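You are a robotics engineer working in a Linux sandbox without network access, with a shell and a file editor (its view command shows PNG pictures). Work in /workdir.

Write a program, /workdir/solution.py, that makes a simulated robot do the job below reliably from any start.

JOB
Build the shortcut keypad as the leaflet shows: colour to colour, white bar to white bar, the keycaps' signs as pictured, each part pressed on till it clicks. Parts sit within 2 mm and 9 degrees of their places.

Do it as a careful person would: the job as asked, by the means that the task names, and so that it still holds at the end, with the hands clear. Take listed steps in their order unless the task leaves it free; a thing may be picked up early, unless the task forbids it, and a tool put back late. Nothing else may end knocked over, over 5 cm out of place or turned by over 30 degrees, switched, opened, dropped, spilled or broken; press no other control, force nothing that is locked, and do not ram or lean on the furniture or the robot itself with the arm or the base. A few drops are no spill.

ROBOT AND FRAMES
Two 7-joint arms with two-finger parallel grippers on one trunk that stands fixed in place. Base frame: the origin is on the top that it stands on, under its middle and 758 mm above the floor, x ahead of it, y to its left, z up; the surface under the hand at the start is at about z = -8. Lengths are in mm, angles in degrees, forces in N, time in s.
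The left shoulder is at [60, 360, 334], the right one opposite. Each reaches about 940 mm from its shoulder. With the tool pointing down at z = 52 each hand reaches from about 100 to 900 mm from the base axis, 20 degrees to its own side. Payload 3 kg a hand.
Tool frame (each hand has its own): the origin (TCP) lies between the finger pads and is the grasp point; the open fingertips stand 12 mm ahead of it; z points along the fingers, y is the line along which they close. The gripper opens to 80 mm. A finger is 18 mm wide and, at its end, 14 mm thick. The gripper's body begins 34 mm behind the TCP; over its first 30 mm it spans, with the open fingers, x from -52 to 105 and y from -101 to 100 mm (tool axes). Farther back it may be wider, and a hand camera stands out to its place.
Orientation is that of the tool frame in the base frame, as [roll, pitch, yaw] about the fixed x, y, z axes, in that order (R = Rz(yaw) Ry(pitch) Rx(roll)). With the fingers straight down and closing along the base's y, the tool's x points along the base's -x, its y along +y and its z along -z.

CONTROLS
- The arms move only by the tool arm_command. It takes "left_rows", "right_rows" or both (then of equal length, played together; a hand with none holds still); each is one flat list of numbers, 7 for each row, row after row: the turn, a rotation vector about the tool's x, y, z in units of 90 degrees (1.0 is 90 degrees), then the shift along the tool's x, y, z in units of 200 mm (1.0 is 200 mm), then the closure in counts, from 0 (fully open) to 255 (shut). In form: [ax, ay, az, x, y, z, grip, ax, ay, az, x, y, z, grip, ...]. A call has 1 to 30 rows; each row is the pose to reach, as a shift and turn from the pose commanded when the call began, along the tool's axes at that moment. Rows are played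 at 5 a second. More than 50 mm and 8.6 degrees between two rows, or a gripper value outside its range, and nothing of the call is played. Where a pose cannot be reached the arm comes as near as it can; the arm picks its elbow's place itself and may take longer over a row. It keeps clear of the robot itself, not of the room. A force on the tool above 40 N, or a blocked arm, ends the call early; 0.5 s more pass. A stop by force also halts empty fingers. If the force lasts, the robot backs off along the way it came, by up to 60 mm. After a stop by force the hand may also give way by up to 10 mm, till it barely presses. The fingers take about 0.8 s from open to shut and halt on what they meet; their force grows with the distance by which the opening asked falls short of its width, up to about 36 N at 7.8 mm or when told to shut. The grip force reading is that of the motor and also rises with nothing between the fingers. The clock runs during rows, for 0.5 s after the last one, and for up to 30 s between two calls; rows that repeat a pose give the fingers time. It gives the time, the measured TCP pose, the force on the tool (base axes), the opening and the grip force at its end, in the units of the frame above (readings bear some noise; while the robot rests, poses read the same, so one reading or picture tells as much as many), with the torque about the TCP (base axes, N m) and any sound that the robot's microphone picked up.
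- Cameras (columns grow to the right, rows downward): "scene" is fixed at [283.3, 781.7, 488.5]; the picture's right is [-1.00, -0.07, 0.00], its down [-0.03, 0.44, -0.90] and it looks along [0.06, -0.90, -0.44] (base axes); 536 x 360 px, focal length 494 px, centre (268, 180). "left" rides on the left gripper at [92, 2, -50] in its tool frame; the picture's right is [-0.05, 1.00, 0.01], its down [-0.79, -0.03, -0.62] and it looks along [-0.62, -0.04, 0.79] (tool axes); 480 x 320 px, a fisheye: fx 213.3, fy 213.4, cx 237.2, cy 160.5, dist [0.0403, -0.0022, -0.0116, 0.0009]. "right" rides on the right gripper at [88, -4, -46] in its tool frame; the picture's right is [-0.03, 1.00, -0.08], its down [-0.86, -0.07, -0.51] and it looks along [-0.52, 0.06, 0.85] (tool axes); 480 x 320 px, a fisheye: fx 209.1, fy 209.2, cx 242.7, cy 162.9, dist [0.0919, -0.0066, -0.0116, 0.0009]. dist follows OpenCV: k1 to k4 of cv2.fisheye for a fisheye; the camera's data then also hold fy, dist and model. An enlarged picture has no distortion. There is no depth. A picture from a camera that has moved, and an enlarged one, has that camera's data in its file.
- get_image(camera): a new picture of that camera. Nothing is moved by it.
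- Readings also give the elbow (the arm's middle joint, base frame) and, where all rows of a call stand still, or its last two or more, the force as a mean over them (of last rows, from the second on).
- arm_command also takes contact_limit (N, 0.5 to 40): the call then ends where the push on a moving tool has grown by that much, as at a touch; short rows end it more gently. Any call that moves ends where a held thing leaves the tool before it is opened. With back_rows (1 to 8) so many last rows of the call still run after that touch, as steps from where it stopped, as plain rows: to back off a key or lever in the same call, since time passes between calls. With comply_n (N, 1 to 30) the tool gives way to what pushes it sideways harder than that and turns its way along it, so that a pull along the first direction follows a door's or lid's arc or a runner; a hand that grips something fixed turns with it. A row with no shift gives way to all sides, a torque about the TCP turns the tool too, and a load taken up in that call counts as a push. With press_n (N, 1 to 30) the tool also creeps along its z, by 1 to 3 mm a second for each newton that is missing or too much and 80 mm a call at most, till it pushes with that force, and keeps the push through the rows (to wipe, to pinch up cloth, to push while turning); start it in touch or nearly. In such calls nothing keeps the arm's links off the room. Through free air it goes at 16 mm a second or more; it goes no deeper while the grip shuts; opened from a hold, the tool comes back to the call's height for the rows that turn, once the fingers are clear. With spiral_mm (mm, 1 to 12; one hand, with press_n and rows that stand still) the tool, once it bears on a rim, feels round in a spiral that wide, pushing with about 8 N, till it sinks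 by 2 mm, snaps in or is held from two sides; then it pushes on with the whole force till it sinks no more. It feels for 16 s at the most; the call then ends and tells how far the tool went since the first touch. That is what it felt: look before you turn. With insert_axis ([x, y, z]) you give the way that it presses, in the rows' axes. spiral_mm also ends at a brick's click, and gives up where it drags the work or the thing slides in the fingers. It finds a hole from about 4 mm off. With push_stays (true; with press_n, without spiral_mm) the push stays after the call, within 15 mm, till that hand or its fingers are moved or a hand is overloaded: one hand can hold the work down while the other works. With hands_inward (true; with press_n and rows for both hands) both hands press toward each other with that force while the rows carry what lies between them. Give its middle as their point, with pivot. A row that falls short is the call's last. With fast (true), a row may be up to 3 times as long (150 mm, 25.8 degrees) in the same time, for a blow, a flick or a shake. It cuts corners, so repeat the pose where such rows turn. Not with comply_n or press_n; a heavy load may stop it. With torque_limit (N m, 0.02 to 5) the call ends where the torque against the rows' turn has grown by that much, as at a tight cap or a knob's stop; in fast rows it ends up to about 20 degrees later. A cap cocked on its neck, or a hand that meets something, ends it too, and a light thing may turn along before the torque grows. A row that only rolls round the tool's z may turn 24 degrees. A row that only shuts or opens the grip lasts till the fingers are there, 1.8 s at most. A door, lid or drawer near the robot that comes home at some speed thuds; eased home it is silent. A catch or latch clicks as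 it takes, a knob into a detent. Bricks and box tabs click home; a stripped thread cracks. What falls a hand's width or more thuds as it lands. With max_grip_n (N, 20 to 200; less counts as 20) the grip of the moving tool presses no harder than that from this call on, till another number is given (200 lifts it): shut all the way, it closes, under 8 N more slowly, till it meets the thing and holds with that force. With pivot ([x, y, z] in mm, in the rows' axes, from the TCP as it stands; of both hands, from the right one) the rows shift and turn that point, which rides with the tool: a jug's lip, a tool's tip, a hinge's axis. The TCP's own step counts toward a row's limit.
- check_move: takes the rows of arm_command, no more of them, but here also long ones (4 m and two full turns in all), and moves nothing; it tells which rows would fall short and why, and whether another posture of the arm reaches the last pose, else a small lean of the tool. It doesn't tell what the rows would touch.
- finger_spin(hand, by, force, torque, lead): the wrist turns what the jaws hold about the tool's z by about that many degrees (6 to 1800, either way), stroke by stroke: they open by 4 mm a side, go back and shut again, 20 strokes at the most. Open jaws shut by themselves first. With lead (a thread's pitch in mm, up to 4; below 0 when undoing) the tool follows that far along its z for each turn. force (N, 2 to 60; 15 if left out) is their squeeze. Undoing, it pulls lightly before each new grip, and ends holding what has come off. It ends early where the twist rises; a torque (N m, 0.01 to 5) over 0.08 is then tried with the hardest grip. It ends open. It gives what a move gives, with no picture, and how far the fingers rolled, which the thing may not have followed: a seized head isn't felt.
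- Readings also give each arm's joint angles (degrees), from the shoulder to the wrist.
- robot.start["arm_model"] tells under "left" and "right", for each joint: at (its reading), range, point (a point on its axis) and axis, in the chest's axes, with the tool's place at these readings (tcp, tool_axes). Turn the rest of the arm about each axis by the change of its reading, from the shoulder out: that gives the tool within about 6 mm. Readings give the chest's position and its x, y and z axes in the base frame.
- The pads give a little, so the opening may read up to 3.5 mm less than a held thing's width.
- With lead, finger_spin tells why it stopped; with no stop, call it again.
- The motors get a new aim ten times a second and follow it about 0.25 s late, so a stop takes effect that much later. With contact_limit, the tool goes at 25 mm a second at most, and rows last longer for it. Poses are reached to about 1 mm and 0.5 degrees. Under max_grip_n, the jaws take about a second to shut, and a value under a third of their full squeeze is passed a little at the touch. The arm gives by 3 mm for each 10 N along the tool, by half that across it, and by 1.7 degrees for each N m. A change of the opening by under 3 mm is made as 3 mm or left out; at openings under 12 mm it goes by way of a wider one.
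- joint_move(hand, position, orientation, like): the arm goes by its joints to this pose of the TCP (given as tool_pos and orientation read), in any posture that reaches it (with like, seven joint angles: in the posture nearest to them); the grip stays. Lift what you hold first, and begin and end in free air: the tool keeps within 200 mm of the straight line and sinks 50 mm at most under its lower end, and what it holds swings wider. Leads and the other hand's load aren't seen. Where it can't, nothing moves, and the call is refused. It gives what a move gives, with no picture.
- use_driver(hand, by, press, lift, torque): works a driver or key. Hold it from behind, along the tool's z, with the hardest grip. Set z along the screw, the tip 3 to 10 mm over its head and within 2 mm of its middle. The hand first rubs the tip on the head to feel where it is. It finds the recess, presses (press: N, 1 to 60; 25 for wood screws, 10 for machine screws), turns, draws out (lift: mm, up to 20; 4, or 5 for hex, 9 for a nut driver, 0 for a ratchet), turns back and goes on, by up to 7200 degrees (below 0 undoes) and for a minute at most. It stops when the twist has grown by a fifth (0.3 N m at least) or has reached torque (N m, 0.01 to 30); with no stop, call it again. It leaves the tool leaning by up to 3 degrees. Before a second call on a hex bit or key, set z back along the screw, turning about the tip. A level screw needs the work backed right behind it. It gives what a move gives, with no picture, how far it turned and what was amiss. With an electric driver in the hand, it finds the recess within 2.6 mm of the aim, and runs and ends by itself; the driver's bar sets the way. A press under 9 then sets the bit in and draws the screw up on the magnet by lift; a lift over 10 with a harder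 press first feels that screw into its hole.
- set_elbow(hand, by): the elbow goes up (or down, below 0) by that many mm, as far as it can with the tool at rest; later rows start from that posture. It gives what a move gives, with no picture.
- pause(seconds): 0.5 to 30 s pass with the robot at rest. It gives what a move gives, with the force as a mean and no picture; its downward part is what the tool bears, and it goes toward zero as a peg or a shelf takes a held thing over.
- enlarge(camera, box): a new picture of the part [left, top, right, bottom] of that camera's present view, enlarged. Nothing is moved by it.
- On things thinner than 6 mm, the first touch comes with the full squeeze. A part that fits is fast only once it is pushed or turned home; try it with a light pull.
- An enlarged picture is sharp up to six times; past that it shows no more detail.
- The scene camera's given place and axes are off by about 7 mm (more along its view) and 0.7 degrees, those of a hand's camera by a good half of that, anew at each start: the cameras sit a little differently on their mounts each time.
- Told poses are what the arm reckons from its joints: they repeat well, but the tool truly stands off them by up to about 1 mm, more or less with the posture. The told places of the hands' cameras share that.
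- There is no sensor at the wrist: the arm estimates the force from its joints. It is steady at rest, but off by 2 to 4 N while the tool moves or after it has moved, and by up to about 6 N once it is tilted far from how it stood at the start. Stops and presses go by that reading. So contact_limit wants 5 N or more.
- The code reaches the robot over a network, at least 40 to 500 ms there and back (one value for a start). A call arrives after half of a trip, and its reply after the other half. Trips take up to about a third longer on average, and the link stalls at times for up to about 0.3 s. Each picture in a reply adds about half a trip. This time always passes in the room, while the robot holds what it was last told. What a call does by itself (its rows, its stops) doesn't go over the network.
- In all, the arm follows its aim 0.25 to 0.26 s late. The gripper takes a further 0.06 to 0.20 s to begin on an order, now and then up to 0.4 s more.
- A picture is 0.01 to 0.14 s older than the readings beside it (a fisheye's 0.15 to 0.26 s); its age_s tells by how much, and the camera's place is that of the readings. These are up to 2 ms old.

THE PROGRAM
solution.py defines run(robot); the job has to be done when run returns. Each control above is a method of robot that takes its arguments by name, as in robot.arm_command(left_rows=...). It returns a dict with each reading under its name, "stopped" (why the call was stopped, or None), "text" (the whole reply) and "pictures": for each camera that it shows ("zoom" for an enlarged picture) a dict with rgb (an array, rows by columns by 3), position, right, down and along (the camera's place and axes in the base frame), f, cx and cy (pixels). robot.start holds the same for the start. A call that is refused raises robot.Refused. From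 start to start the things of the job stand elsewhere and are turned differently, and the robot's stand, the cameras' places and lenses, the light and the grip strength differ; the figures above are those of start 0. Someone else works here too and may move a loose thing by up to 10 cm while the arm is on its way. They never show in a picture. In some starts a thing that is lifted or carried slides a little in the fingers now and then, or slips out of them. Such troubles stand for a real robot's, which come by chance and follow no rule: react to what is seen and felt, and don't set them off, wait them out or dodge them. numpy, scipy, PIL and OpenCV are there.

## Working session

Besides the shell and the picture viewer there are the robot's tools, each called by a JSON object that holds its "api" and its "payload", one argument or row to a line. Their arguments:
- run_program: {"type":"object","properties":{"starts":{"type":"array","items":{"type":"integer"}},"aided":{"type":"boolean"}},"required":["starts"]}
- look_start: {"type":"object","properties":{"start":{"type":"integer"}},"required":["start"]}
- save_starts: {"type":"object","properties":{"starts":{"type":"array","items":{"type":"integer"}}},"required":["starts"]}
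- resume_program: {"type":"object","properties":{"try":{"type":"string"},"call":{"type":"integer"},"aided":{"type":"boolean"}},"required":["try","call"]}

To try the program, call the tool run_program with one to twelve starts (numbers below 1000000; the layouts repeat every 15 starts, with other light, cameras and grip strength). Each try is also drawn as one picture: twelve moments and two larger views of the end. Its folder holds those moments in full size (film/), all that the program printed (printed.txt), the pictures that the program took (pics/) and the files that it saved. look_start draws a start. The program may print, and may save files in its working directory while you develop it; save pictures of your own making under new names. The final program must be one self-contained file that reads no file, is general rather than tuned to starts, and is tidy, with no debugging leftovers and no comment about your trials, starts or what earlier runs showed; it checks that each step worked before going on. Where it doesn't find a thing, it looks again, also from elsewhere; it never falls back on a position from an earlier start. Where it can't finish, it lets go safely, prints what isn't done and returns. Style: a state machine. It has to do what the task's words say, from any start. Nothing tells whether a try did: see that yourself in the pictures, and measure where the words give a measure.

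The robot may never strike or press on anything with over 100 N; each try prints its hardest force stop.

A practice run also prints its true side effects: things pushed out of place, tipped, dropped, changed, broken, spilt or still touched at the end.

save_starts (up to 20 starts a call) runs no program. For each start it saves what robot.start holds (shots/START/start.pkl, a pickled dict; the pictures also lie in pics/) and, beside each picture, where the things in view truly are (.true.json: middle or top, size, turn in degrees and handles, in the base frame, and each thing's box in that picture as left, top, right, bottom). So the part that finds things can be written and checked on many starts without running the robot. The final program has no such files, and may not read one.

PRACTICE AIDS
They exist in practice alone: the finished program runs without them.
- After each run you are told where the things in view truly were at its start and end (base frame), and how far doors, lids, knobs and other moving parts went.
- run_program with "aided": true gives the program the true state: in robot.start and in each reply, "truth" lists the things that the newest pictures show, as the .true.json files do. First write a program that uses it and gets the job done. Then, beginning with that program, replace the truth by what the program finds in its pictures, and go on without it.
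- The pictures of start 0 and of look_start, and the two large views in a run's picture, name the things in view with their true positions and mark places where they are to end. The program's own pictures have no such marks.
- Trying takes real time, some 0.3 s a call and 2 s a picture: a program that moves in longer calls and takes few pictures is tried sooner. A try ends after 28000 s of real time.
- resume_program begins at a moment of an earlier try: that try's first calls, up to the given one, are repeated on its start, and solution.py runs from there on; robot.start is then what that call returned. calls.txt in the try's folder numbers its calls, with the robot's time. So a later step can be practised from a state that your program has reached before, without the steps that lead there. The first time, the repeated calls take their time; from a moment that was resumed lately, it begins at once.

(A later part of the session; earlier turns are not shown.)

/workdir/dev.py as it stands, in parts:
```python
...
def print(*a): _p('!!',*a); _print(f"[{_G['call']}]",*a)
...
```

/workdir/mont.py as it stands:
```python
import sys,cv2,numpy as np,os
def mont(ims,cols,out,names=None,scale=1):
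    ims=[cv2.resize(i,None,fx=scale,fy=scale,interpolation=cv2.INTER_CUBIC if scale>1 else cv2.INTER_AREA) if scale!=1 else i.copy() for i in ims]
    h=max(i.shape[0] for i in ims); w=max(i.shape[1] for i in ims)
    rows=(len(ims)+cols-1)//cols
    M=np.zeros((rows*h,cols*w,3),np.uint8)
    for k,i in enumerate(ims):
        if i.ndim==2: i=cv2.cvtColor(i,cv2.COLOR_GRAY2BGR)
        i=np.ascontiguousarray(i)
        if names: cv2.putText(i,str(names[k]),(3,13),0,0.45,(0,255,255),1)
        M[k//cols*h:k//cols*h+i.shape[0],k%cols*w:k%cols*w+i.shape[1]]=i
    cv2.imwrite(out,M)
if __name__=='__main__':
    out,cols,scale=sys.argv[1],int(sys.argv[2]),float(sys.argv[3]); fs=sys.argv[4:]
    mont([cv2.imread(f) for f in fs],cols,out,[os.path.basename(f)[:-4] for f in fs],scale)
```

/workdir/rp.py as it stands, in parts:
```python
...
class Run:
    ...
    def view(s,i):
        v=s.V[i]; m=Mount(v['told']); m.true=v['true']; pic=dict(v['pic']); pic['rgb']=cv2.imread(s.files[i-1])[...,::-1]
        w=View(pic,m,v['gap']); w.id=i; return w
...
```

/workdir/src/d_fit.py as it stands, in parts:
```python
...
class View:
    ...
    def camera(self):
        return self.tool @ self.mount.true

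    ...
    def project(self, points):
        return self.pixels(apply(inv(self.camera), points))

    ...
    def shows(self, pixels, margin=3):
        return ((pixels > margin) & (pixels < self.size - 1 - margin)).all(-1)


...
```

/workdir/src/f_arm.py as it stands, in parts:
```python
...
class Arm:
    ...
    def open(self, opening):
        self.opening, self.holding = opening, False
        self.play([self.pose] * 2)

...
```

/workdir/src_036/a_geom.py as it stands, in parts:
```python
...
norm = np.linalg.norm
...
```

```bash
cd /workdir && cat src/i_job.py
```

```text
# ---------------------------------------------------------------- the state machine

PATIENCE = 40
NUDGES = (0, 0.8, -0.8, 0)
SLIDES = (0, 0, 35, -35)
TOUCH = 8


class Job:
    """Each state is a method that checks its own work and gives the next state; a Trouble leads to recover."""

    def __init__(self, robot):
        self.robot = robot
        self.arms = [Arm(robot, side) for side in ("left", "right")]
        self.bench = Bench()
        self.planner = Planner(self.bench, self.arms)
        self.plan = self.held = self.gripped = None
        self.attempt = []
        self.mapped = False
        self.rounds = self.probes = self.pushes = self.surveys = self.slides = 0

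    def run(self):
        state = self.park
        while state:
            try:
                state = state()
            except (Trouble, self.robot.Refused) as trouble:
                print(f"Setback in {state.__name__}: {trouble}")
                self.rounds += 1
                state = None if state == self.finish else self.recover if self.rounds <= PATIENCE else self.finish
        missing = [part.name for part in self.bench.parts if not part.seated]
        print("Not fitted: " + ", ".join(missing) if missing else "The keypad is built.")

    # Helpers

    def route(self, goal):
        """A way to the goal with the fingers, and what they hold, above all the parts."""
        below = apply(self.held, self.plan.part.shape.corners)[:, 2].max() if self.arm.holding else FINGERTIP
        return self.planner.route(self.arm, goal, 450 if self.arm.pose[2, 3] > 600 else self.bench.level + HEADROOM + below)

    def relax(self):
        """Eases the arm as far as the hand has room to sway."""
        hand_room, start = self.planner.hand_room, self.arm.pose
        floor, enough = min(lowest(start), self.bench.level + HEADROOM + 20) - 4, min(hand_room(start), 30) - 4
        self.arm.relax(lambda tool: lowest(tool) > floor and hand_room(tool) > enough)

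    def move(self, goal):
        stations = self.route(goal)
        if not stations:
            raise Trouble("no way leads there")
        self.arm.go(*stations)
        self.relax()

    def view_from(self, goals):
        """Travels to the first of these high poses that is free and in reach; tells whether there was one."""
        routes = (self.route(goal) for goal in goals if self.planner.hand_room(goal) > 20 and self.arm.reaches(goal))
        stations = next(filter(None, routes), None)
        if stations:
            self.arm.go(*stations, slack=45)
            self.relax()
        return bool(stations)

    def loosen(self):
        """If the arm is cramped, takes the empty hand to where it can be eased."""
        arm = self.arm
        if arm.cramped:
            above = at_height(arm.pose, max(arm.pose[2, 3], self.bench.level + 95))
            places = [arm.handy(place) for place in (above[:3, 3], self.bench.hub())]
            self.view_from(frame((*(place - above[:2, 3]), higher)) @ above for higher in (0, 100) for place in places)

    def use(self, arm):
        """Makes this arm the working one and parks the other."""
        self.arms[arm is self.arms[0]].park()
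        self.arm = arm

    def overlook(self, target, distance, heading, tilt):
        """Takes the camera to look at the target from high up, as nearly so as the arm can."""
        if not self.arm.holding:
            self.loosen()
            self.arm.opening = 80
        choices = itertools.product((0, 25, -25), (0, 50, 100), (0, 12), (0, 60, -80))
        if not self.view_from(self.arm.aimed(target + (ahead, 0, 0), distance + farther, heading + turn, tilt + lean)
                              for turn, ahead, lean, farther in choices):
            raise Trouble("no view from above is in reach")

    def close_up(self, part, margin):
        return self.arm.look(around(self.bench.centre(part), norm(part.extent) / 2 + margin))

    def spot_case(self, tops):
        """Checks the likeliest places for the case in enlarged pictures."""
        bench = self.bench
        for _, guess in sorted((case for top in tops for case in top.cases()), key=lambda case: -case[0])[:5]:
            view = self.arm.look(around(guess[:3, 3], 85))
            pose, agreement = bench.find_case(view, guess, 22, range(-27, 28, 3))
            if agreement > SURE:
                bench.place_case(upright(view.on_level(view.project(pose[:3, 3]), bench.level), yaw_of(pose)))
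                return True
        return False

    def spot_parts(self, wanted, top):
        """Checks the likeliest places for these parts in enlarged pictures; gives (part, merit, pose)."""
        bench, views, sightings = self.bench, [], []
        for part in wanted:
            spots = [(score - bench.doubt(part, pose[:3, 3]), pose[:3, 3]) for score, pose in top.parts(part)]
            for score, spot in sorted(spots, key=lambda spot: -spot[0])[:4 if part.colour else 8]:
                view = next((v for v in views if v.shows(v.project(around(spot, part.extent[0]))).all()), None)
                if view is None:
                    view = self.arm.look(around(spot + np.clip(top.places.mean((0, 1)) - spot, -35, 35), 80))
                    views.append(view)
                guess = frame((*spot[:2], bench.floors()[0]))
                pose, agreement = bench.find_loose(view, part, guess, part.extent[0] / 2 + 2, may_lie=len(wanted) < 4)
                merit = agreement - bench.flaws(view, part, pose) + (score - bench.doubt(part, spot)) / 2
                if merit > SURE:
                    sightings.append((part, merit, pose))
        return sightings

    def track_held(self):
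        """Measures how the part sits in the fingers; unless it has slid, the grip's height counts too."""
        bench, part = self.bench, self.plan.part
        view = self.close_up(part, 6)
        pose, agreement = bench.find_held(view, part, self.held)
        if agreement < SURE * (0.7 if alike(pose, view.tool @ self.held, 1.2, 3) else 1):
            raise Trouble(f"the {part.name} is not seen in the fingers")
        sunk = (view.tool @ self.gripped - pose)[2, 3]
        part.pose = bench.levelled(view, part, pose, 0.6 * sunk * (abs(sunk) < 1))
        self.held = inv(view.tool) @ part.pose

    def case_view(self):
        """A picture of the part and of the case's marks near its seat."""
        bench, part = self.bench, self.plan.part
        marks = bench.case.shape.table[:, :3]
        marks = bench.points(bench.case.pose, marks[norm(marks - part.seat, axis=1) < (85 if part.round else 60)])
        return self.arm.look(np.vstack([marks, around(bench.centre(part), 20)]))

    def goal(self):
        """The tool's pose once the held part is where the plan wants it."""
        plan = self.plan
        return (spun(self.bench.seat(plan.part), plan.yaw) if plan.rest is None else plan.rest) @ inv(self.held)

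    def let_go(self):
        part = self.plan.part
        part.pose, self.gripped = self.arm.pose @ self.held, None
        self.arm.ease()
        self.arm.open(self.planner.finger_room(part, part.pose, inv(self.held))[0])
        self.lift()

    def lift(self):
        self.arm.go(at_height(self.arm.pose, max(self.arm.pose[2, 3], self.bench.level + HEADROOM + FINGERTIP + 8)), step=12, slack=10)

    # States

    def park(self):
        for arm in self.arms[::-1]:
            arm.park()
        return self.choose

    def choose(self):
        """Picks the next thing to do."""
        bench = self.bench
        part = next((part for part in bench.parts if not part.seated), None)
        self.rounds += 1
        if part is None or self.rounds > PATIENCE:
            return self.finish
        if not bench.case.found:
            return self.scout if bench.case.pose is None else self.find_case
        if not self.mapped:
            return self.map_room
        if not self.arm.mount.calibrated:
            return self.calibrate
        if not bench.touched:
            return self.touch
        if self.slides < len(SLIDES) and norm(self.planner.case_shift()) > 8:
            self.plan = self.planner.case_handle(self.arm)
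            if self.plan.cost < 10:
                return self.slide_case
        if not part.found:
            return self.survey
        self.plan = self.planner.best(part, self.arm)
        if self.plan.cost > UNSAFE:
            bench.give_up_place(part)
            self.planner.mishaps, self.mapped = [], self.rounds < PATIENCE / 2
            raise Trouble(f"there is no safe way to take the {part.name}")
        return self.approach if self.plan.arm is self.arm else self.change_arm

    def scout(self):
        """Looks over the whole desk for the case and the cluster of parts, and picks the arm for them."""
        bench = self.bench
        for side, x, y in ((0, 290, 80), (1, 290, -80), (0, 380, 200), (1, 380, -200)):
            self.use(self.arms[side])
            self.arm.go(self.arm.aimed(np.array([x, y, 0]), 540, 0, 32))
            self.arm.relax()
            tops = [TopView(self.arm.look(disc(230, bench.level, x, across)), bench.level) for across in (-330, 0, 330)]
            if not self.spot_case(tops):
                continue
            spots = []
            for part in bench.parts[1:7]:
                seen = [spot for top in tops for spot in top.parts(part) if not alike(spot[1], bench.case.pose, 75, 180)]
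                spots += sorted(seen, key=lambda spot: -spot[0])[:5]
            cluster = densest(spots, bench.centre(bench.case))
            for part in bench.parts:
                part.pose, part.expected = frame(cluster), cluster
            work = np.vstack([disc(100, 0, *cluster[:2])] + [bench.seat(part)[:3, 3] for part in bench.parts])
            self.use(min(self.arms, key=lambda arm: max(map(strain, arm.radius(work))) - arm.radius(work).min() / 1000))
            return self.choose
        print("The case was not found.")
        return self.finish

    def map_room(self):
        """Finds the tall things that the hand has to keep off."""
        bench, views = self.bench, []
        target = bench.hub() + (120, -30, 0)
        for offset in ((30, 70, 0), (80, 0, 0), (30, -70, 0), (-10, 10, 0)):
            self.overlook(target + offset, 470, 0, 12)
            views.append(self.arm.look(oblong(440, 620, bench.level, target[0] + 60, target[1])))
        points = stereo_points(views)
        points = points[(points[:, 2] > bench.level + 34) & np.all([arm.radius(points) > 150 for arm in self.arms], 0)]
        points = points[cKDTree(points).query_ball_point(points, 8, return_length=True) >= 4]
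        bench.room, self.mapped = np.unique(np.rint(points / 8), axis=0) * 8, True
        return self.choose

    def find_case(self):
        """Looks for the case around its last place."""
        bench = self.bench
        self.surveys += 1
        centre = bench.centre(bench.case)
        self.overlook((centre + bench.hub()) / 2, 400, (0, 35, -35)[self.surveys % 3], 26)
        if not self.spot_case([TopView(self.arm.look(around(centre, 220)), bench.level)]):
            raise Trouble("the case is not in view")
        return self.carry if self.arm.holding else self.choose

    def calibrate(self):
        """Views the case from all round, which shows how the camera truly sits and how large the kit is."""
        arm, bench, sightings = self.arm, self.bench, []
        easy = bearing(bench.case.pose[:2, 3] - arm.shoulder) + arm.easy_heading
        arm.opening = 80
        for turn, tilt, distance in ((-120, 0, 250), (-70, 0, 150), (-20, 25, 270), (25, 15, 160), (75, 0, 150), (120, 0, 220)):
            if not self.view_from(arm.aimed(bench.case.pose[:3, 3], away, easy + turn, lean)
                                  for away, lean in ((distance, tilt), (150, 0), (250, 0), (330, 15))):
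                continue
            view = arm.look(bench.points(bench.case.pose, 1.2 * MARKS))
            pose, agreement = bench.find_case(view, bench.case.pose, 15, (0, -2.5, 2.5))
            if agreement > SURE:
                sightings.append((view, bench.seen(view, pose)))
                bench.place_case(pose)
        bench.case.found = False
        if len(sightings) < 4:
            raise Trouble("the case was seen from too few sides")
        bench.calibrate(arm.mount, sightings)
        return self.choose

    def touch(self):
        """Feels the height of the case's top, which the pictures don't tell well."""
        arm, bench = self.arm, self.bench
        spots = bench.points(bench.case.pose, [(x, -18, CASE_TOP[0, 2]) for x in (-15, 15, 45)]) + (0, 0, FINGERTIP)
        goal = min((tool_pose(spot, heading) for spot in spots for heading in range(0, 360, 30)),
                   key=lambda tool: self.planner.reach_cost(arm, tool))
        self.attempt = [Mishap(arm, goal, 40, 6)]
        arm.open(0)
        self.move(raised(goal, 10))
        unloaded = arm.force[2]
        for _ in range(12):
            before = arm.pose[2, 3]
            arm.rise(-2, step=0.4)
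            if arm.force[2] > unloaded + 3 and arm.pose[2, 3] > before - 0.7:
                bench.correct_height(arm.mount, arm.pose[2, 3] - goal[2, 3])
                bench.touched = True
                self.lift()
                return self.choose
        bench.case.found = False
        raise Trouble("the case's top was not felt")

    def slide_case(self):
        """Draws the case to where all its seats can be reached; if something is in the way, aslant the next time."""
        arm, bench, plan = self.arm, self.bench, self.plan
        shift = apply(upright((0, 0, 1), SLIDES[self.slides]), self.planner.case_shift())
        self.slides += 1
        arm.opening = opening = self.planner.finger_room(plan.part, bench.seat(plan.part), plan.grasp)[0]
        self.move(at_height(bench.seat(plan.part) @ plan.grasp, bench.level + HEADROOM + FINGERTIP))
        goal = raised(bench.seat(plan.part) @ plan.grasp, -5 * (not plan.part.seated))
        if arm.rise(goal[2, 3] - arm.pose[2, 3], contact_limit=TOUCH):
            raise Trouble("the way down to the case is blocked")
        arm.open(0)
        start = arm.pose
        arm.play(arm.path(frame(shift) @ start, frame(shift) @ start, step=4), contact_limit=12)
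        bench.place_case(frame((*(arm.pose - start)[:2, 3], 0)) @ bench.case.pose)
        bench.case.found = False
        arm.open(opening)
        self.lift()
        return self.choose

    def survey(self):
        """Looks from above for the parts whose places aren't known, from another side each time; at last for all anew."""
        bench, sightings = self.bench, []
        anew = self.surveys >= 6 or not len(self.planner.tray)
        lost = [part for part in bench.parts if not part.seated and (anew or not part.found)]
        bench.share_out(lost, sightings)
        for _ in range(3):
            wanted = [part for part in lost if not part.found]
            if not wanted or lost[0].found and not anew:
                break
            centre = np.r_[wanted[0].expected[:2], bench.level]
            self.overlook(centre, 380, (0, 35, -35)[self.surveys % 3], 28)
            top = TopView(self.arm.look(disc(170 + 30 * (self.surveys % 4), bench.level, *centre[:2])), bench.level + 12)
            sightings += self.spot_parts(wanted, top)
            bench.share_out(lost, sightings)
            self.surveys += 1
        if not len(self.planner.tray):
            if sum(part.found for part in bench.parts) < 10:
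                bench.share_out(lost, [])
                raise Trouble("most parts are not in view")
            self.planner.lay_out_tray()
        return self.choose

    def change_arm(self):
        self.overlook(self.bench.hub(), 380, 0, 28)
        self.use(self.plan.arm)
        self.overlook(self.bench.hub(), 380, 0, 28)
        return self.choose

    def approach(self):
        """Measures the part from above and again from right over it."""
        arm, bench, part, grasp = self.arm, self.bench, self.plan.part, self.plan.grasp
        self.held, self.probes, self.pushes = inv(grasp), 0, 0
        self.attempt = [Mishap(arm, part.pose @ grasp, 6, 6), Mishap(arm, part.pose @ grasp, 180, 1)]
        self.loosen()
        arm.opening, planned = self.planner.finger_room(part, part.pose, grasp)[0], part.pose
        for far in (True, False):
            goal = at_height(part.pose @ grasp, bench.level + HEADROOM + FINGERTIP)
            if not far:
                self.move(goal)
            elif not self.view_from(raised(goal, 50) @ frame((-ahead, 0, 0)) for ahead in (50, 25, 0)):
                self.move(goal)
            view = self.close_up(part, 22 if far else 4)
            pose, agreement = bench.find_loose(view, part, part.pose, 18 if far else 3, bench.floors())
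            if agreement - bench.flaws(view, part, pose) / 2 < SURE:
                bench.give_up_place(part)
                raise Trouble(f"the {part.name} is not where it was")
            part.pose, part.expected = pose, pose[:3, 3]
            if not alike(pose, planned, 5, 12):
                return self.choose
        if alike(pose, bench.seat(part), 15, 180):
            bench.track_case(self.case_view(), 10)
        return self.grip if bench.stand_off(view, part, pose) is None else self.check

    def grip(self):
        arm, part, grasp = self.arm, self.plan.part, self.plan.grasp
        goal, opening = part.pose @ grasp, arm.opening
        if not self.route(self.goal()):
            self.attempt = [Mishap(arm, self.goal(), 6, 6), Mishap(arm, goal, 6, 2)]
            raise Trouble(f"the {part.name} can't be carried there with this grasp")
        self.attempt = [Mishap(arm, goal, 6, 3), Mishap(arm, self.goal(), 20, 1.5)]
        arm.centre(goal, 0.6)
        arm.rise(goal[2, 3] - arm.pose[2, 3], contact_limit=TOUCH)
        if arm.pose[2, 3] > goal[2, 3] + 1.5:
            self.attempt = [Mishap(arm, spun(goal, turn), 26, 4) for turn in (0, 180)]
            raise Trouble(f"the way down to the {part.name} is blocked")
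        arm.grip(self.planner.width(part, grasp))
        if not arm.holding:
            arm.open(opening)
            raise Trouble(f"the fingers missed the {part.name}")
        self.held = self.gripped = inv(arm.pose) @ part.pose
        self.lift()
        return self.carry if self.plan.rest is None else self.set_down

    def carry(self):
        """Takes the part high over its seat and makes sure of it and of the case."""
        arm, part = self.arm, self.plan.part
        self.move(raised(self.goal(), HEADROOM - part.seat[2]))
        if not arm.holding:
            raise Trouble(f"the {part.name} has left the fingers")
        part.pose = arm.pose @ self.held
        self.bench.track_case(self.case_view(), 6)
        self.track_held()
        if not alike(self.held, inv(self.plan.grasp), 7, 20):
            raise Trouble(f"the {part.name} has slid too far")
        return self.align

    def align(self):
        """Lines the part up just over its seat; after a miss, a little nearer or farther, which pictures tell least."""
        arm, part = self.arm, self.plan.part
        for _ in range(3):
            goal = raised(self.goal(), part.travel + 1.6)
            arm.go(at_height(goal, max(arm.pose[2, 3], goal[2, 3])), goal, step=10)
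            part.pose = arm.pose @ self.held
            self.bench.track_case(self.case_view(), 3)
            self.track_held()
            if alike(raised(self.goal(), part.travel + 1.6), arm.pose, 1.5, 2):
                aim = frame((self.goal() @ self.held - part.pose)[:3, 3]) @ arm.pose
                arm.centre(aim @ frame((NUDGES[self.probes], 0, 0)), 0.25)
                return self.insert
        raise Trouble(f"the {part.name} does not stay in line")

    def insert(self):
        """Lowers the part lightly into its seat; the last try feels round for the way in."""
        arm, part = self.arm, self.plan.part
        seated, arm.clicked = self.goal()[2, 3], False
        self.probes += 1
        last = self.probes == len(NUDGES)
        arm.rise(seated + part.travel - 4 - arm.pose[2, 3])
        if last and arm.pose[2, 3] > seated + part.entry:
            arm.feel()
        if arm.clicked or arm.pose[2, 3] < seated + part.entry:
            return self.press
        arm.ease()
        arm.rise(2)
        if last or not arm.holding:
            raise Trouble(f"the {part.name} does not go in")
        return self.align

    def press(self):
        """Presses the part on, with the hardest grip where its shape bears that."""
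        arm = self.arm
        if self.plan.part.kind != "keycap":
            arm.opening = 0
        arm.press(24, self.goal()[2, 3] - 1.2)
        arm.ease()
        self.let_go()
        return self.check

    def check(self):
        """Sees whether the part sits."""
        bench, part = self.bench, self.plan.part
        part.pose, part.expected = bench.seat(part), bench.seat(part)[:3, 3]
        bench.track_case(self.case_view(), 8)
        view = self.close_up(part, 7)
        fits = [bench.settle(view, part, raised(bench.seat(part), height), (2, 2, 2, 0.1, 0.1, 3), (0.7, 0.5, 0.4, 0.4))
                for height in np.arange(0, part.travel, 0.8)]
        pose, agreement = max(fits, key=lambda fit: fit[1])
        height = bench.stand_off(view, part, pose)
        if agreement < (0.9 if self.arm.clicked else 1.2) * SURE or height is None:
            raise Trouble(f"the {part.name} is not seen on its seat")
        part.pose = raised(bench.seat(part), height)
        if height > (0.9 if self.arm.clicked else 0.5 if self.pushes else -9):
            return self.push
        part.seated, part.pose = True, bench.seat(part)
        self.rounds = self.surveys = 0
        self.planner.mishaps, self.attempt, bench.decoys = [], [], []
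        return self.choose

    def push(self):
        """Presses on the part's top with the shut fingers."""
        arm, bench, part = self.arm, self.bench, self.plan.part
        self.pushes += 1
        if self.pushes > 3:
            raise Trouble(f"the {part.name} does not click")
        top = bench.points(at_height(bench.seat(part), part.pose[2, 3]), (0, 0, part.shape.table[:, 2].max()))
        tips = apply(arm.pose, [(np.clip(-40 * arm.pose[2, 0], -7.5, 7.5), side, FINGERTIP) for side in (4, -4)])
        goal = min((frame(top - tip) @ arm.pose for tip in tips), key=lambda tool: self.planner.reach_cost(arm, tool))
        arm.opening = 0
        arm.go(arm.pose, raised(goal, 8))
        arm.open(0)
        arm.clicked = False
        arm.rise(-10)
        arm.press(34, arm.pose[2, 3] - part.travel)
        arm.ease()
        self.lift()
        arm.open(30)
        return self.check

    def set_down(self):
        """Leaves the held part at the plan's resting place."""
        arm, goal = self.arm, self.goal()
        self.attempt = [Mishap(arm, goal, 20, 4)]
        self.move(raised(goal, 16))
        arm.rise(-16.3, contact_limit=TOUCH)
        if arm.pose[2, 3] > goal[2, 3] + 5:
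            raise Trouble(f"something lies under the {self.plan.part.name}")
        self.let_go()
        return self.choose

    def recover(self):
        """Gets the hand clear and empty."""
        arm, plan = self.arm, self.plan
        if self.bench.case.pose is None:
            return self.park
        self.planner.mishaps, self.attempt = self.planner.mishaps + self.attempt, []
        self.lift()
        if arm.holding:
            if not self.bench.case.found and self.rounds < PATIENCE / 2:
                return self.find_case
            self.plan = self.planner.resting(arm, plan.part, inv(self.held), self.planner.free_spots(plan.part))
            return self.set_down
        if self.gripped is not None:
            plan.part.expected, plan.part.found, self.gripped = arm.pose[:3, 3], False, None
        return self.choose

    def finish(self):
        """Lets go of anything held and takes the hand well clear."""
        arm = self.arm
        if arm.holding:
            arm.rise(self.bench.level - 20 - arm.pose[2, 3], contact_limit=TOUCH)
            arm.open(arm.gap + 8)
        arm.rise(max(self.bench.level + 110 - arm.pose[2, 3], 0), step=20)
        if self.bench.case.pose is not None:
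            self.overlook(self.bench.hub(), 380, 0, 28)


def run(robot):
    Job(robot).run()
```

```bash
cd /workdir && cat dev.py x6.py x1.py rp.py t25.py sm.sh lg.sh sub.py mk.sh
```

```text
# ======== development tail
import time as _time, pickle as _pickle, sys as _sys
np.set_printoptions(precision=2,suppress=True,linewidth=200)
_G=dict(n=0,pic=0,call=0,log=[],state='',clock=0,t0=_time.time(),brief=[])
_LOG=open('log.txt','w')
def _p(*a): _LOG.write(' '.join(str(x) for x in a)+'\n'); _LOG.flush()
_print=print
def print(*a): _p('!!',*a); _print(f"[{_G['call']}]",*a)
def _show(p): return f'{p[:3,3]}{turn_of(p).round(1)}'
def _overlay(view,shape,pose,blockers,tag):
    im=cv2.convertScaleAbs(view.rgb[...,::-1].copy(),alpha=min(2.5,100/view.rgb.mean()))
    o=Outline(view,shape,pose,blockers); o.snap(max(2,.4*o.px_per_mm))
    e=abs(((o.pixels-o.targets)*o.normals).sum(1))
    for u,f,k in zip(o.pixels,o.found,e): cv2.circle(im,(int(u[0]*16),int(u[1]*16)),20 if o.px_per_mm>4 else 10,(0,255,0) if f and k<max(.7,.17*o.px_per_mm) else (255,0,255),-1,cv2.LINE_AA,4)
    cv2.imwrite(f"o{view.id:03d}_{_G['state']}_{tag.replace(' ','_')}.jpg",im)
def _wrap(cls,name):
    def deco(f):
        old=getattr(cls,name)
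        def new(self,*a,**k): return f(old,self,*a,**k)
        new.__name__=name; setattr(cls,name,new)
    return deco
@_wrap(View,'__init__')
def _(old,self,picture,*a):
    old(self,picture,*a); _G['pic']+=1; self.id=_G['pic']
    _G.setdefault('views',{})[self.id]=dict(pic={k:v for k,v in picture.items() if k!='rgb'},gap=self.gap,told=self.mount.told,true=self.mount.true)
def _rec(self,view,thing,guess,r,what):
    _p(f'   {what} v{view.id} {thing.name} q={r[1]:.2f}',_show(r[0]),'d',_show(inv(guess)@r[0]),f'hue {self.flaws(view,thing,r[0]):.2f} tilt {tilt_of(r[0]):.0f} under {self.underside(thing,r[0])-self.level:.1f}' if thing is not self.case else '')
    _G['log'].append(dict(state=_G['state'],view=view.id,name=thing.name,pose=r[0],q=r[1],size=self.size,level=self.level,case=self.case.pose,guess=guess,index=self.parts.index(thing) if thing in self.parts else -1,parts=[(p.pose,p.found,p.seated) for p in self.parts]))
    if _G['state']!='survey': _overlay(view,thing.shape,self.seen(view,r[0]),self.blockers(view,thing),thing.name)
@_wrap(Bench,'find')
def _(old,self,view,thing,guesses,*a,**k):
    _G['in']=_G.get('in',0)+1
    try: r=old(self,view,thing,guesses,*a,**k)
    finally: _G['in']-=1
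    if not _G['in']: _rec(self,view,thing,guesses[0],r,'find')
    return r
@_wrap(Bench,'settle')
def _(old,self,view,thing,guess,*a,**k):
    r=old(self,view,thing,guess,*a,**k)
    if not _G.get('in'): _rec(self,view,thing,guess,r,'settle')
    return r
@_wrap(Bench,'stand_off')
def _(old,self,*a):
    r=old(self,*a); _p('   STAND',a[1].name,r and round(r,2),_show(inv(self.seat(a[1]))@a[2])) if _G['state']!='approach' or r is not None else 0; return r
@_wrap(Arm,'centre')
def _(old,self,goal,tol):
    n=_G['call']; e0=(self.pose-goal)[:2,3]; old(self,goal,tol); _p('   CENTRE',tol,goal[:3,3],'calls',_G['call']-n,'first',e0,'left',(self.pose-goal)[:2,3])
@_wrap(Bench,'correct_height')
def _(old,self,m,e): old(self,m,e); _p('   TOUCH',round(e,2),round(self.level,2))
@_wrap(Bench,'calibrate')
def _(old,self,mount,s):
    old(self,mount,s); _p('   CAL',len(s),_show(inv(mount.told)@mount.true),self.size,self.level)
for _n in('find_held','find_loose'):
    @_wrap(Bench,_n)
    def _(old,self,view,part,x,*a,_n=_n,**k):
        g=view.tool@x if _n=='find_held' else x; _G['in']=_G.get('in',0)+1
        try: r=old(self,view,part,x,*a,**k)
        finally: _G['in']-=1
        _rec(self,view,part,g,r,_n); return r
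for _n in 'park choose scout map_room find_case calibrate survey prepare approach grip carry align press check push set_down recover finish touch examine insert change_arm slide_case release'.split():
    if hasattr(Job,_n):
        @_wrap(Job,_n)
        def _(old,self,_n=_n):
            _G['state']=_n; pl=self.plan
            if _n!='choose': _p(f"== {_n} call {_G['call']} t={_G['clock']:.0f} real={_time.time()-_G['t0']:.0f} {self.arm.side} {pl.part.name if pl else ''}")
            if _n=='approach':
                t=pl.part.pose@pl.grasp
                _p(f'   PLAN cost {pl.cost:.1f} {pl.arm.side} yaw {pl.yaw} rest {None if pl.rest is None else _show(pl.rest)} grasp {wrap(yaw_of(pl.grasp@DOWN),90):.0f}/{np.degrees(np.arcsin(pl.grasp[2,0])):.0f} twist {pl.arm.twist(t):.0f} radius {pl.arm.radius(t[:3,3]):.0f} hand {self.planner.hand_room(t):.0f} fingers',np.array(self.planner.finger_room(pl.part,pl.part.pose,pl.grasp)))
            if _n in('push','set_down','find_case','survey','calibrate','examine'): _G['brief'].append(_n+(':'+pl.part.name if pl and _n in('push','set_down') else ''))
            r=old(self)
            if _n=='map_room': np.save('room.npy',self.bench.room)
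            if _n=='survey':
                for p in self.bench.parts: _p('   PART',p.name,p.found,_show(p.pose))
            return r
class _Spy:
    def __init__(s,robot): s._r=robot; s.start=robot.start; s.Refused=robot.Refused
    def __getattr__(s,n):
        def f(**k):
            _G['call']+=1; r=getattr(s._r,n)(**k); _G['clock']=r.get('clock',_G['clock'])
            if n=='arm_command':
                side='left' if 'left_rows' in k else 'right'; o={a:b for a,b in k.items() if 'rows' not in a and a!='insert_axis'}
                extra=[l[:110] for l in r['text'].split('\n') if not l.startswith(('left','right','chest','clock','stops so','head pan'))]
                _p(f"      #{_G['call']} {len(k[side+'_rows'])//7}r",o or '',r[side+'_tool_pos'],'F',r[side+'_wrist_force'],'gap',r[side+'_finger_gap'],extra or '',np.rint(r[side+'_joint angles']).astype(int) if len(k[side+'_rows'])>34 and _G['state'] in('approach','carry','set_down') else '')
            elif n in('set_elbow','joint_move'): _p(f"      #{_G['call']} {n}",np.rint(r[k['hand']+'_joint angles']).astype(int),r[k['hand']+'_elbow'],r['stopped'] or '')
            elif n=='check_move' and 'short' in r['text']: _p('      check:',r['text'][:200])
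            return r
        return f
def run(robot):
    try: Job(_Spy(robot)).run()
    finally:
        _pickle.dump(dict(log=_G['log'],views=_G.get('views')),open('fits.pkl','wb')); _print(_G['brief'],'pics',_G['pic'],'real',round(_time.time()-_G['t0']))
PATIENCE=22
_D=dict(done=set(),rng=None)
@_wrap(Job,'carry')
def _(old,self):
    b,arm,part=self.bench,self.arm,self.plan.part; i=b.parts.index(part)
    if _D['rng'] is None: _D['rng']=np.random.default_rng(int(abs(b.case.pose[0,3])*100))
    rng=_D['rng']
    if i in _D['done'] or rng.random()>(.5 if 0<i<13 else .6): _D['done'].add(i); return old(self)
    _D['done'].add(i)
    place=arm.pose[:3,3]+rng.uniform(0.1,1)*(self.goal()-arm.pose)[:3,3]
    goal=tool_pose((*place[:2],b.level+62),yaw_of(arm.pose@DOWN),rng.uniform(25,62))
    if not self.route(goal): return old(self)
    self.move(goal); arm.open(arm.gap+12); arm.play([arm.pose]*3)
    _G['brief'].append('DROP '+part.name)
    raise Trouble('dropped '+part.name)
@_wrap(Job,'finish')
def _(old,self):
    part=next((p for p in self.bench.parts if not p.seated),None)
    if part is None or self.arm.holding: return old(self)
    print('GAVE UP',part.name); self.rounds=self.surveys=0; self.planner.mishaps=[]
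    for p in self.bench.parts:
        if p is part or part.kind=='switch' and p.colour==part.colour: p.seated=True; p.found=False
    return self.choose
PATIENCE=16
import glob,pickle,time,sys
for _f in sorted(glob.glob('src/[a-h]_*.py')): exec(open(_f).read())
from mont import mont
np.set_printoptions(precision=2,suppress=True,linewidth=200)
def show(p): return f'{p[:3,3]}{turn_of(p).round(1)}'
class Run:
    def __init__(s,d):
        s.d=glob.glob('runs/'+d+'*')[0]; D=pickle.load(open(s.d+'/fits.pkl','rb')); s.log=D['log']; s.V=D['views']; s.files=sorted(glob.glob(s.d+'/pics/*_zoom.png'),key=lambda f:int(f.split('/')[-1].split('_')[0]))
        s.files=s.files[-len(s.V):]
    def view(s,i):
        v=s.V[i]; m=Mount(v['told']); m.true=v['true']; pic=dict(v['pic']); pic['rgb']=cv2.imread(s.files[i-1])[...,::-1]
        w=View(pic,m,v['gap']); w.id=i; return w
    def bench(s,e):
        b=Bench(); b.size=e['size']; b.level=e['level']; b.case.pose=e['case']; b.case.found=True
        for p,st in zip(b.parts,e.get('parts',[])): p.pose,p.found,p.seated=st
        t=b.case if e['name']=='case' else b.parts[e['index']] if 'index' in e else next(p for p in b.parts if p.name==e['name'])
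        return b,t
def overlay(view,shape,pose,blockers=(),text=None):
    im=cv2.convertScaleAbs(view.rgb[...,::-1].copy(),alpha=min(2.5,100/view.rgb.mean()))
    o=Outline(view,shape,pose,blockers); o.snap(max(2,.4*o.px_per_mm))
    e=abs(((o.pixels-o.targets)*o.normals).sum(1))
    for u,f,k in zip(o.pixels,o.found,e): cv2.circle(im,(int(u[0]*16),int(u[1]*16)),20 if o.px_per_mm>4 else 10,(0,255,0) if f and k<max(.7,.17*o.px_per_mm) else (255,0,255),-1,cv2.LINE_AA,4)
    if text: cv2.putText(im,text,(3,14),0,.5,(0,255,255),1)
    return im
exec(open('rp.py').read())
r=Run('031_start55'); ims=[]
for e in r.log:
    if e['view']>=77 and e['name']=='blue switch' and (e['state']=='approach' or e['view']<84):
        b,p=r.bench(e); v=r.view(e['view']); t=time.time()
        far=e['state']=='approach'
        pose,q=b.find_loose(v,p,e['guess'],18 if far else 10,b.floors() if far else ())
        s=f"{e['state'][:3]} v{e['view']} old {e['q']:.2f} q {q:.2f} flaws {b.flaws(v,p,pose):.2f} tilt {tilt_of(pose):.0f} u {b.underside(p,pose)-b.level:.1f}"
        print(s,b.points(pose,p.middle),f'{time.time()-t:.1f}s')
        if far or q>.5: ims.append(overlay(v,p.shape,b.seen(v,pose),b.blockers(v,p),s))
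        if len(ims)==6: break
ims=[cv2.resize(i,(480,480)) for i in ims]; ims+=[ims[0]*0]*(-len(ims)%3)
cv2.imwrite('v/a.png',np.vstack([np.hstack(ims[i:i+3]) for i in range(0,len(ims),3)]))
#!/bin/bash
# one-line-ish summary per run folder
for d in "$@"; do echo "--- $d"; grep -hE "CAL|TOUCH" $d/log.txt | sed -e 's/  */ /g' | cut -c1-70 | tr '\n' ' '; echo
echo -n " cost:"; grep PLAN $d/log.txt | awk '{printf " %s",$3}'; echo
echo -n " stand:"; grep STAND $d/log.txt | sed -e 's/\[.*//' | awk '{printf " %s",$NF}'; echo " | spirals $(grep -c spiral_mm $d/log.txt) snaps $(grep -c 'heard: snap' $d/log.txt) short $(grep -c 'check:' $d/log.txt)"
grep -hE "passed its limit|left the tool|thud" $d/log.txt | sed -e 's/  */ /g' | cut -c1-190 | head -5
done
#!/bin/bash
# lg.sh run from to  : log lines between call numbers
awk -v a=$2 -v b=$3 '{ if (match($0,/^ +#[0-9]+/)) {s=substr($0,RSTART,RLENGTH); sub(/ +#/,"",s); n=s+0} else if ($1=="==") n=$4+0; if (n>=a && n<=b) print }' runs/$1*/log.txt | sed -e 's/  */ /g' | cut -c1-${4:-190}
def sub(f,a,b):
    s=open(f).read(); assert s.count(a)==1,(f,a,s.count(a)); open(f,'w').write(s.replace(a,b))
def between(f,a,b,new):
    s=open(f).read(); assert s.count(a)==1,(f,a,s.count(a)); i=s.index(a); j=s.index(b,i+1) if b else len(s); open(f,'w').write(s[:i]+new+s[j:])
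#!/bin/sh
cd /workdir; if [ "$1" = final ]; then cat src/[a-z]_*.py > solution.py; else cat src/[a-z]_*.py dev.py $1 > solution.py; fi; python -m py_compile solution.py && wc -l solution.py
```

```bash
cd /workdir && ls runs | tail -20; ls runs/031_start55*/ | head -20; cat runs/031_start55*/printed.txt | tail -30; grep -n "blue switch" runs/031_start55*/log.txt | cut -c1-170 | tail -30
```

```text
031_start57
031_start58
031_start59
032_start54
033_start54
034_start46
035_start45
036_start45
036_start54
036_start61
036_start71
036_start72
036_start74
037_start74
038_start60
038_start63
038_start69
038_start74
038_start76
038_start89
calls.txt
film
film.png
fits.pkl
log.txt
o004_scout_case.jpg
o009_calibrate_case.jpg
o010_calibrate_case.jpg
o011_calibrate_case.jpg
o012_calibrate_case.jpg
o013_calibrate_case.jpg
o014_calibrate_case.jpg
o024_approach_display.jpg
o025_approach_display.jpg
o026_carry_case.jpg
o027_carry_display.jpg
o028_align_case.jpg
o029_align_display.jpg
o030_check_case.jpg
o031_check_display.jpg
[280] Setback in carry: stopped in row 6 (left hand): the held thing left the tool; the commanded pose is now the measured one
[574] Not fitted: blue switch, yellow keycap, green keycap, red keycap, purple keycap, orange keycap, blue keycap, knob, knob
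['calibrate', 'survey', 'survey', 'survey', 'survey', 'survey', 'survey', 'survey', 'survey', 'survey', 'survey', 'survey', 'survey', 'survey', 'survey', 'survey'] pics 239 real 401
760:   find v214 blue switch q=0.34 [482.54  55.75  17.14][  -0.     0.  -105.8] d [-1.81 -1.16 -0.36][  -0.     0.  -105.8] hue 0.09
761:   find v215 blue switch q=0.27 [189.74  67.26  17.42][-0.  -0.  -0.9] d [ 3.39 -9.66 -0.08][-0.  -0.  -0.9] hue 0.00
768:   PART blue switch False [ 202.74 -119.58   17.05][  -0.    -0.  -163.4]
777:== survey call 528 t=399 real=379 left blue switch
779:   find v217 blue switch q=0.36 [ 240.96 -149.38   17.49][  -0.    -0.  -129.9] d [ 0.09 -0.67 -0.01][  -0.    -0.  -129.9] hue 0.01
780:   find v218 blue switch q=0.32 [196.16  71.61  16.64][ -0.   -0.  -88.5] d [ 9.29 -5.67 -0.86][ -0.   -0.  -88.5] hue 0.00
781:   find v219 blue switch q=0.17 [ 124.78 -166.97   17.77][0.  0.  0.3] d [-0.08 -0.25  0.27][0.  0.  0.3] hue 0.38
783:   find v221 blue switch q=0.33 [ 239.42 -149.38   17.63][  0.    0.  -40.2] d [-0.6  -0.4   0.13][  0.    0.  -40.2] hue 0.02
784:   find v222 blue switch q=0.24 [189.79  65.57  17.16][-0.   0.  84.7] d [ 3.77 -9.46 -0.34][-0.   0.  84.7] hue 0.00
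786:   find v224 blue switch q=0.35 [ 242.16 -149.51   17.14][   0.    -0.  -130.9] d [ 0.39 -1.83 -0.36][   0.    -0.  -130.9] hue 0.01
787:   find v225 blue switch q=0.22 [189.88  67.39  17.39][-0.   0.  -1.2] d [ 4.11 -8.93 -0.11][-0.   0.  -1.2] hue 0.00
788:   find v225 blue switch q=0.23 [190.62  66.86  16.93][ 0.   0.  -1.1] d [ 4.85  6.54 -0.57][ 0.   0.  -1.1] hue 0.00
789:   find v226 blue switch q=0.16 [ 125.72 -166.11   17.06][-0.  -0.   2.8] d [-0.06 -0.42 -0.44][-0.  -0.   2.8] hue 0.37
796:   PART blue switch False [ 202.74 -119.58   17.05][  -0.    -0.  -163.4]
805:== survey call 548 t=408 real=389 left blue switch
807:   find v228 blue switch q=0.28 [ 238.79 -147.84   17.66][  -0.     0.  -130.3] d [-2.02  0.61  0.16][  -0.     0.  -130.3] hue 0.02
808:   find v229 blue switch q=0.48 [457.43 -74.7   18.16][-0.   0.   0.2] d [-5.38 -0.25  0.66][-0.   0.   0.2] hue 0.12
809:   find v230 blue switch q=0.34 [482.26  54.95  17.44][-0.  -0.  -3.7] d [-0.55 -2.6  -0.06][-0.  -0.  -3.7] hue 0.10
810:   find v231 blue switch q=0.29 [196.21  71.04  18.35][ -0.    0.  -95.9] d [ 9.4  -6.51  0.85][ -0.    0.  -95.9] hue 0.00
812:   find v233 blue switch q=0.41 [ 240.26 -149.73   16.89][  0.   -0.  139.8] d [-0.42 -0.5  -0.61][  0.   -0.  139.8] hue 0.02
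813:   find v234 blue switch q=0.20 [188.85  64.43  19.96][ 0.  -0.  -1.2] d [  4.16 -10.34   2.46][ 0.  -0.  -1.2] hue 0.00
814:   find v234 blue switch q=0.27 [196.12  64.24  19.99][ 0.  -0.  -1.4] d [-4.57  5.47  2.49][ 0.  -0.  -1.4] hue 0.00
815:   find v235 blue switch q=0.25 [ 120.44 -169.76   17.86][   0.    -0.  -125.4] d [-2.25 -0.53  0.36][   0.    -0.  -125.4] hue 0.37
817:   find v237 blue switch q=0.37 [ 241.06 -148.78   17.64][ -0.   -0.  -40.4] d [-0.84  0.01  0.14][ -0.   -0.  -40.4] hue 0.00
818:   find v238 blue switch q=0.26 [189.67  67.12  18.13][ 0.  -0.   1.7] d [  3.77 -10.09   0.63][ 0.  -0.   1.7] hue 0.00
819:   find v238 blue switch q=0.30 [198.57  73.02  17.39][ 0.   0.  -1.2] d [-3.32 -4.19 -0.11][ 0.   0.  -1.2] hue 0.00
820:   find v239 blue switch q=0.23 [ 127.66 -172.02   17.43][ 0.   0.  53.5] d [ 1.77 -7.23 -0.07][ 0.   0.  53.5] hue 0.33
827:   PART blue switch False [ 202.74 -119.58   17.05][  -0.    -0.  -163.4]
836:== finish call 570 t=419 real=399 left blue switch
839:!! Not fitted: blue switch, yellow keycap, green keycap, red keycap, purple keycap, orange keycap, blue keycap, knob, knob
```

```bash
cd /workdir && cat > t26.py <<'E'
exec(open('rp.py').read())
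r=Run('031_start55'); ims=[]
for i in range(77,240):
    v=r.view(i); u=v.project(np.array([241,-149,22.]))
    if v.shows(u,40):
        ppm=v.f/norm(v.camera[:3,3]-[241,-149,22]); 
        if ppm>2:
            h=int(25*ppm); im=cv2.getRectSubPix(v.rgb[...,::-1].copy(),(2*h,2*h),tuple(map(float,u))); ims.append(cv2.resize(im,(360,360),interpolation=cv2.INTER_CUBIC)); print(i,ppm)
ims=ims[:8]; ims+=[ims[0]*0]*(-len(ims)%4)
cv2.imwrite('v/a.png',np.vstack([np.hstack(ims[i:i+4]) for i in range(0,len(ims),4)]))
E
python t26.py
```

```text
78 2.8202832975664425
81 3.40139680906646
84 3.5514020048020343
88 2.8485302990101595
93 3.4037379060969783
97 3.551094522588106
101 2.8261105690071333
104 3.4079602662417896
108 3.547311700335863
112 2.821553315320186
116 3.39814462483092
120 3.5556690984979373
124 2.830760641549665
128 3.397404259973568
131 3.5094114829276886
135 2.826127239233155
140 3.390006825315341
144 3.5583080848966153
147 2.814643901372669
150 3.394531697660924
154 3.545528252856196
158 2.826123454652249
162 3.407757181006135
166 3.5498483945936283
170 2.8148625309258355
174 3.399150452038209
177 3.5579394560165563
181 2.826903379464933
186 3.402843845137406
190 3.55090430922496
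194 2.821169125440726
197 3.394780392341217
201 3.556718650570556
205 2.823112341232396
209 3.4010218678267288
213 3.540414710226074
217 2.8303950926491597
221 3.447935718725911
224 3.5548546139165693
228 2.8132327673426984
233 3.4454952684649016
237 3.496782089304758
```

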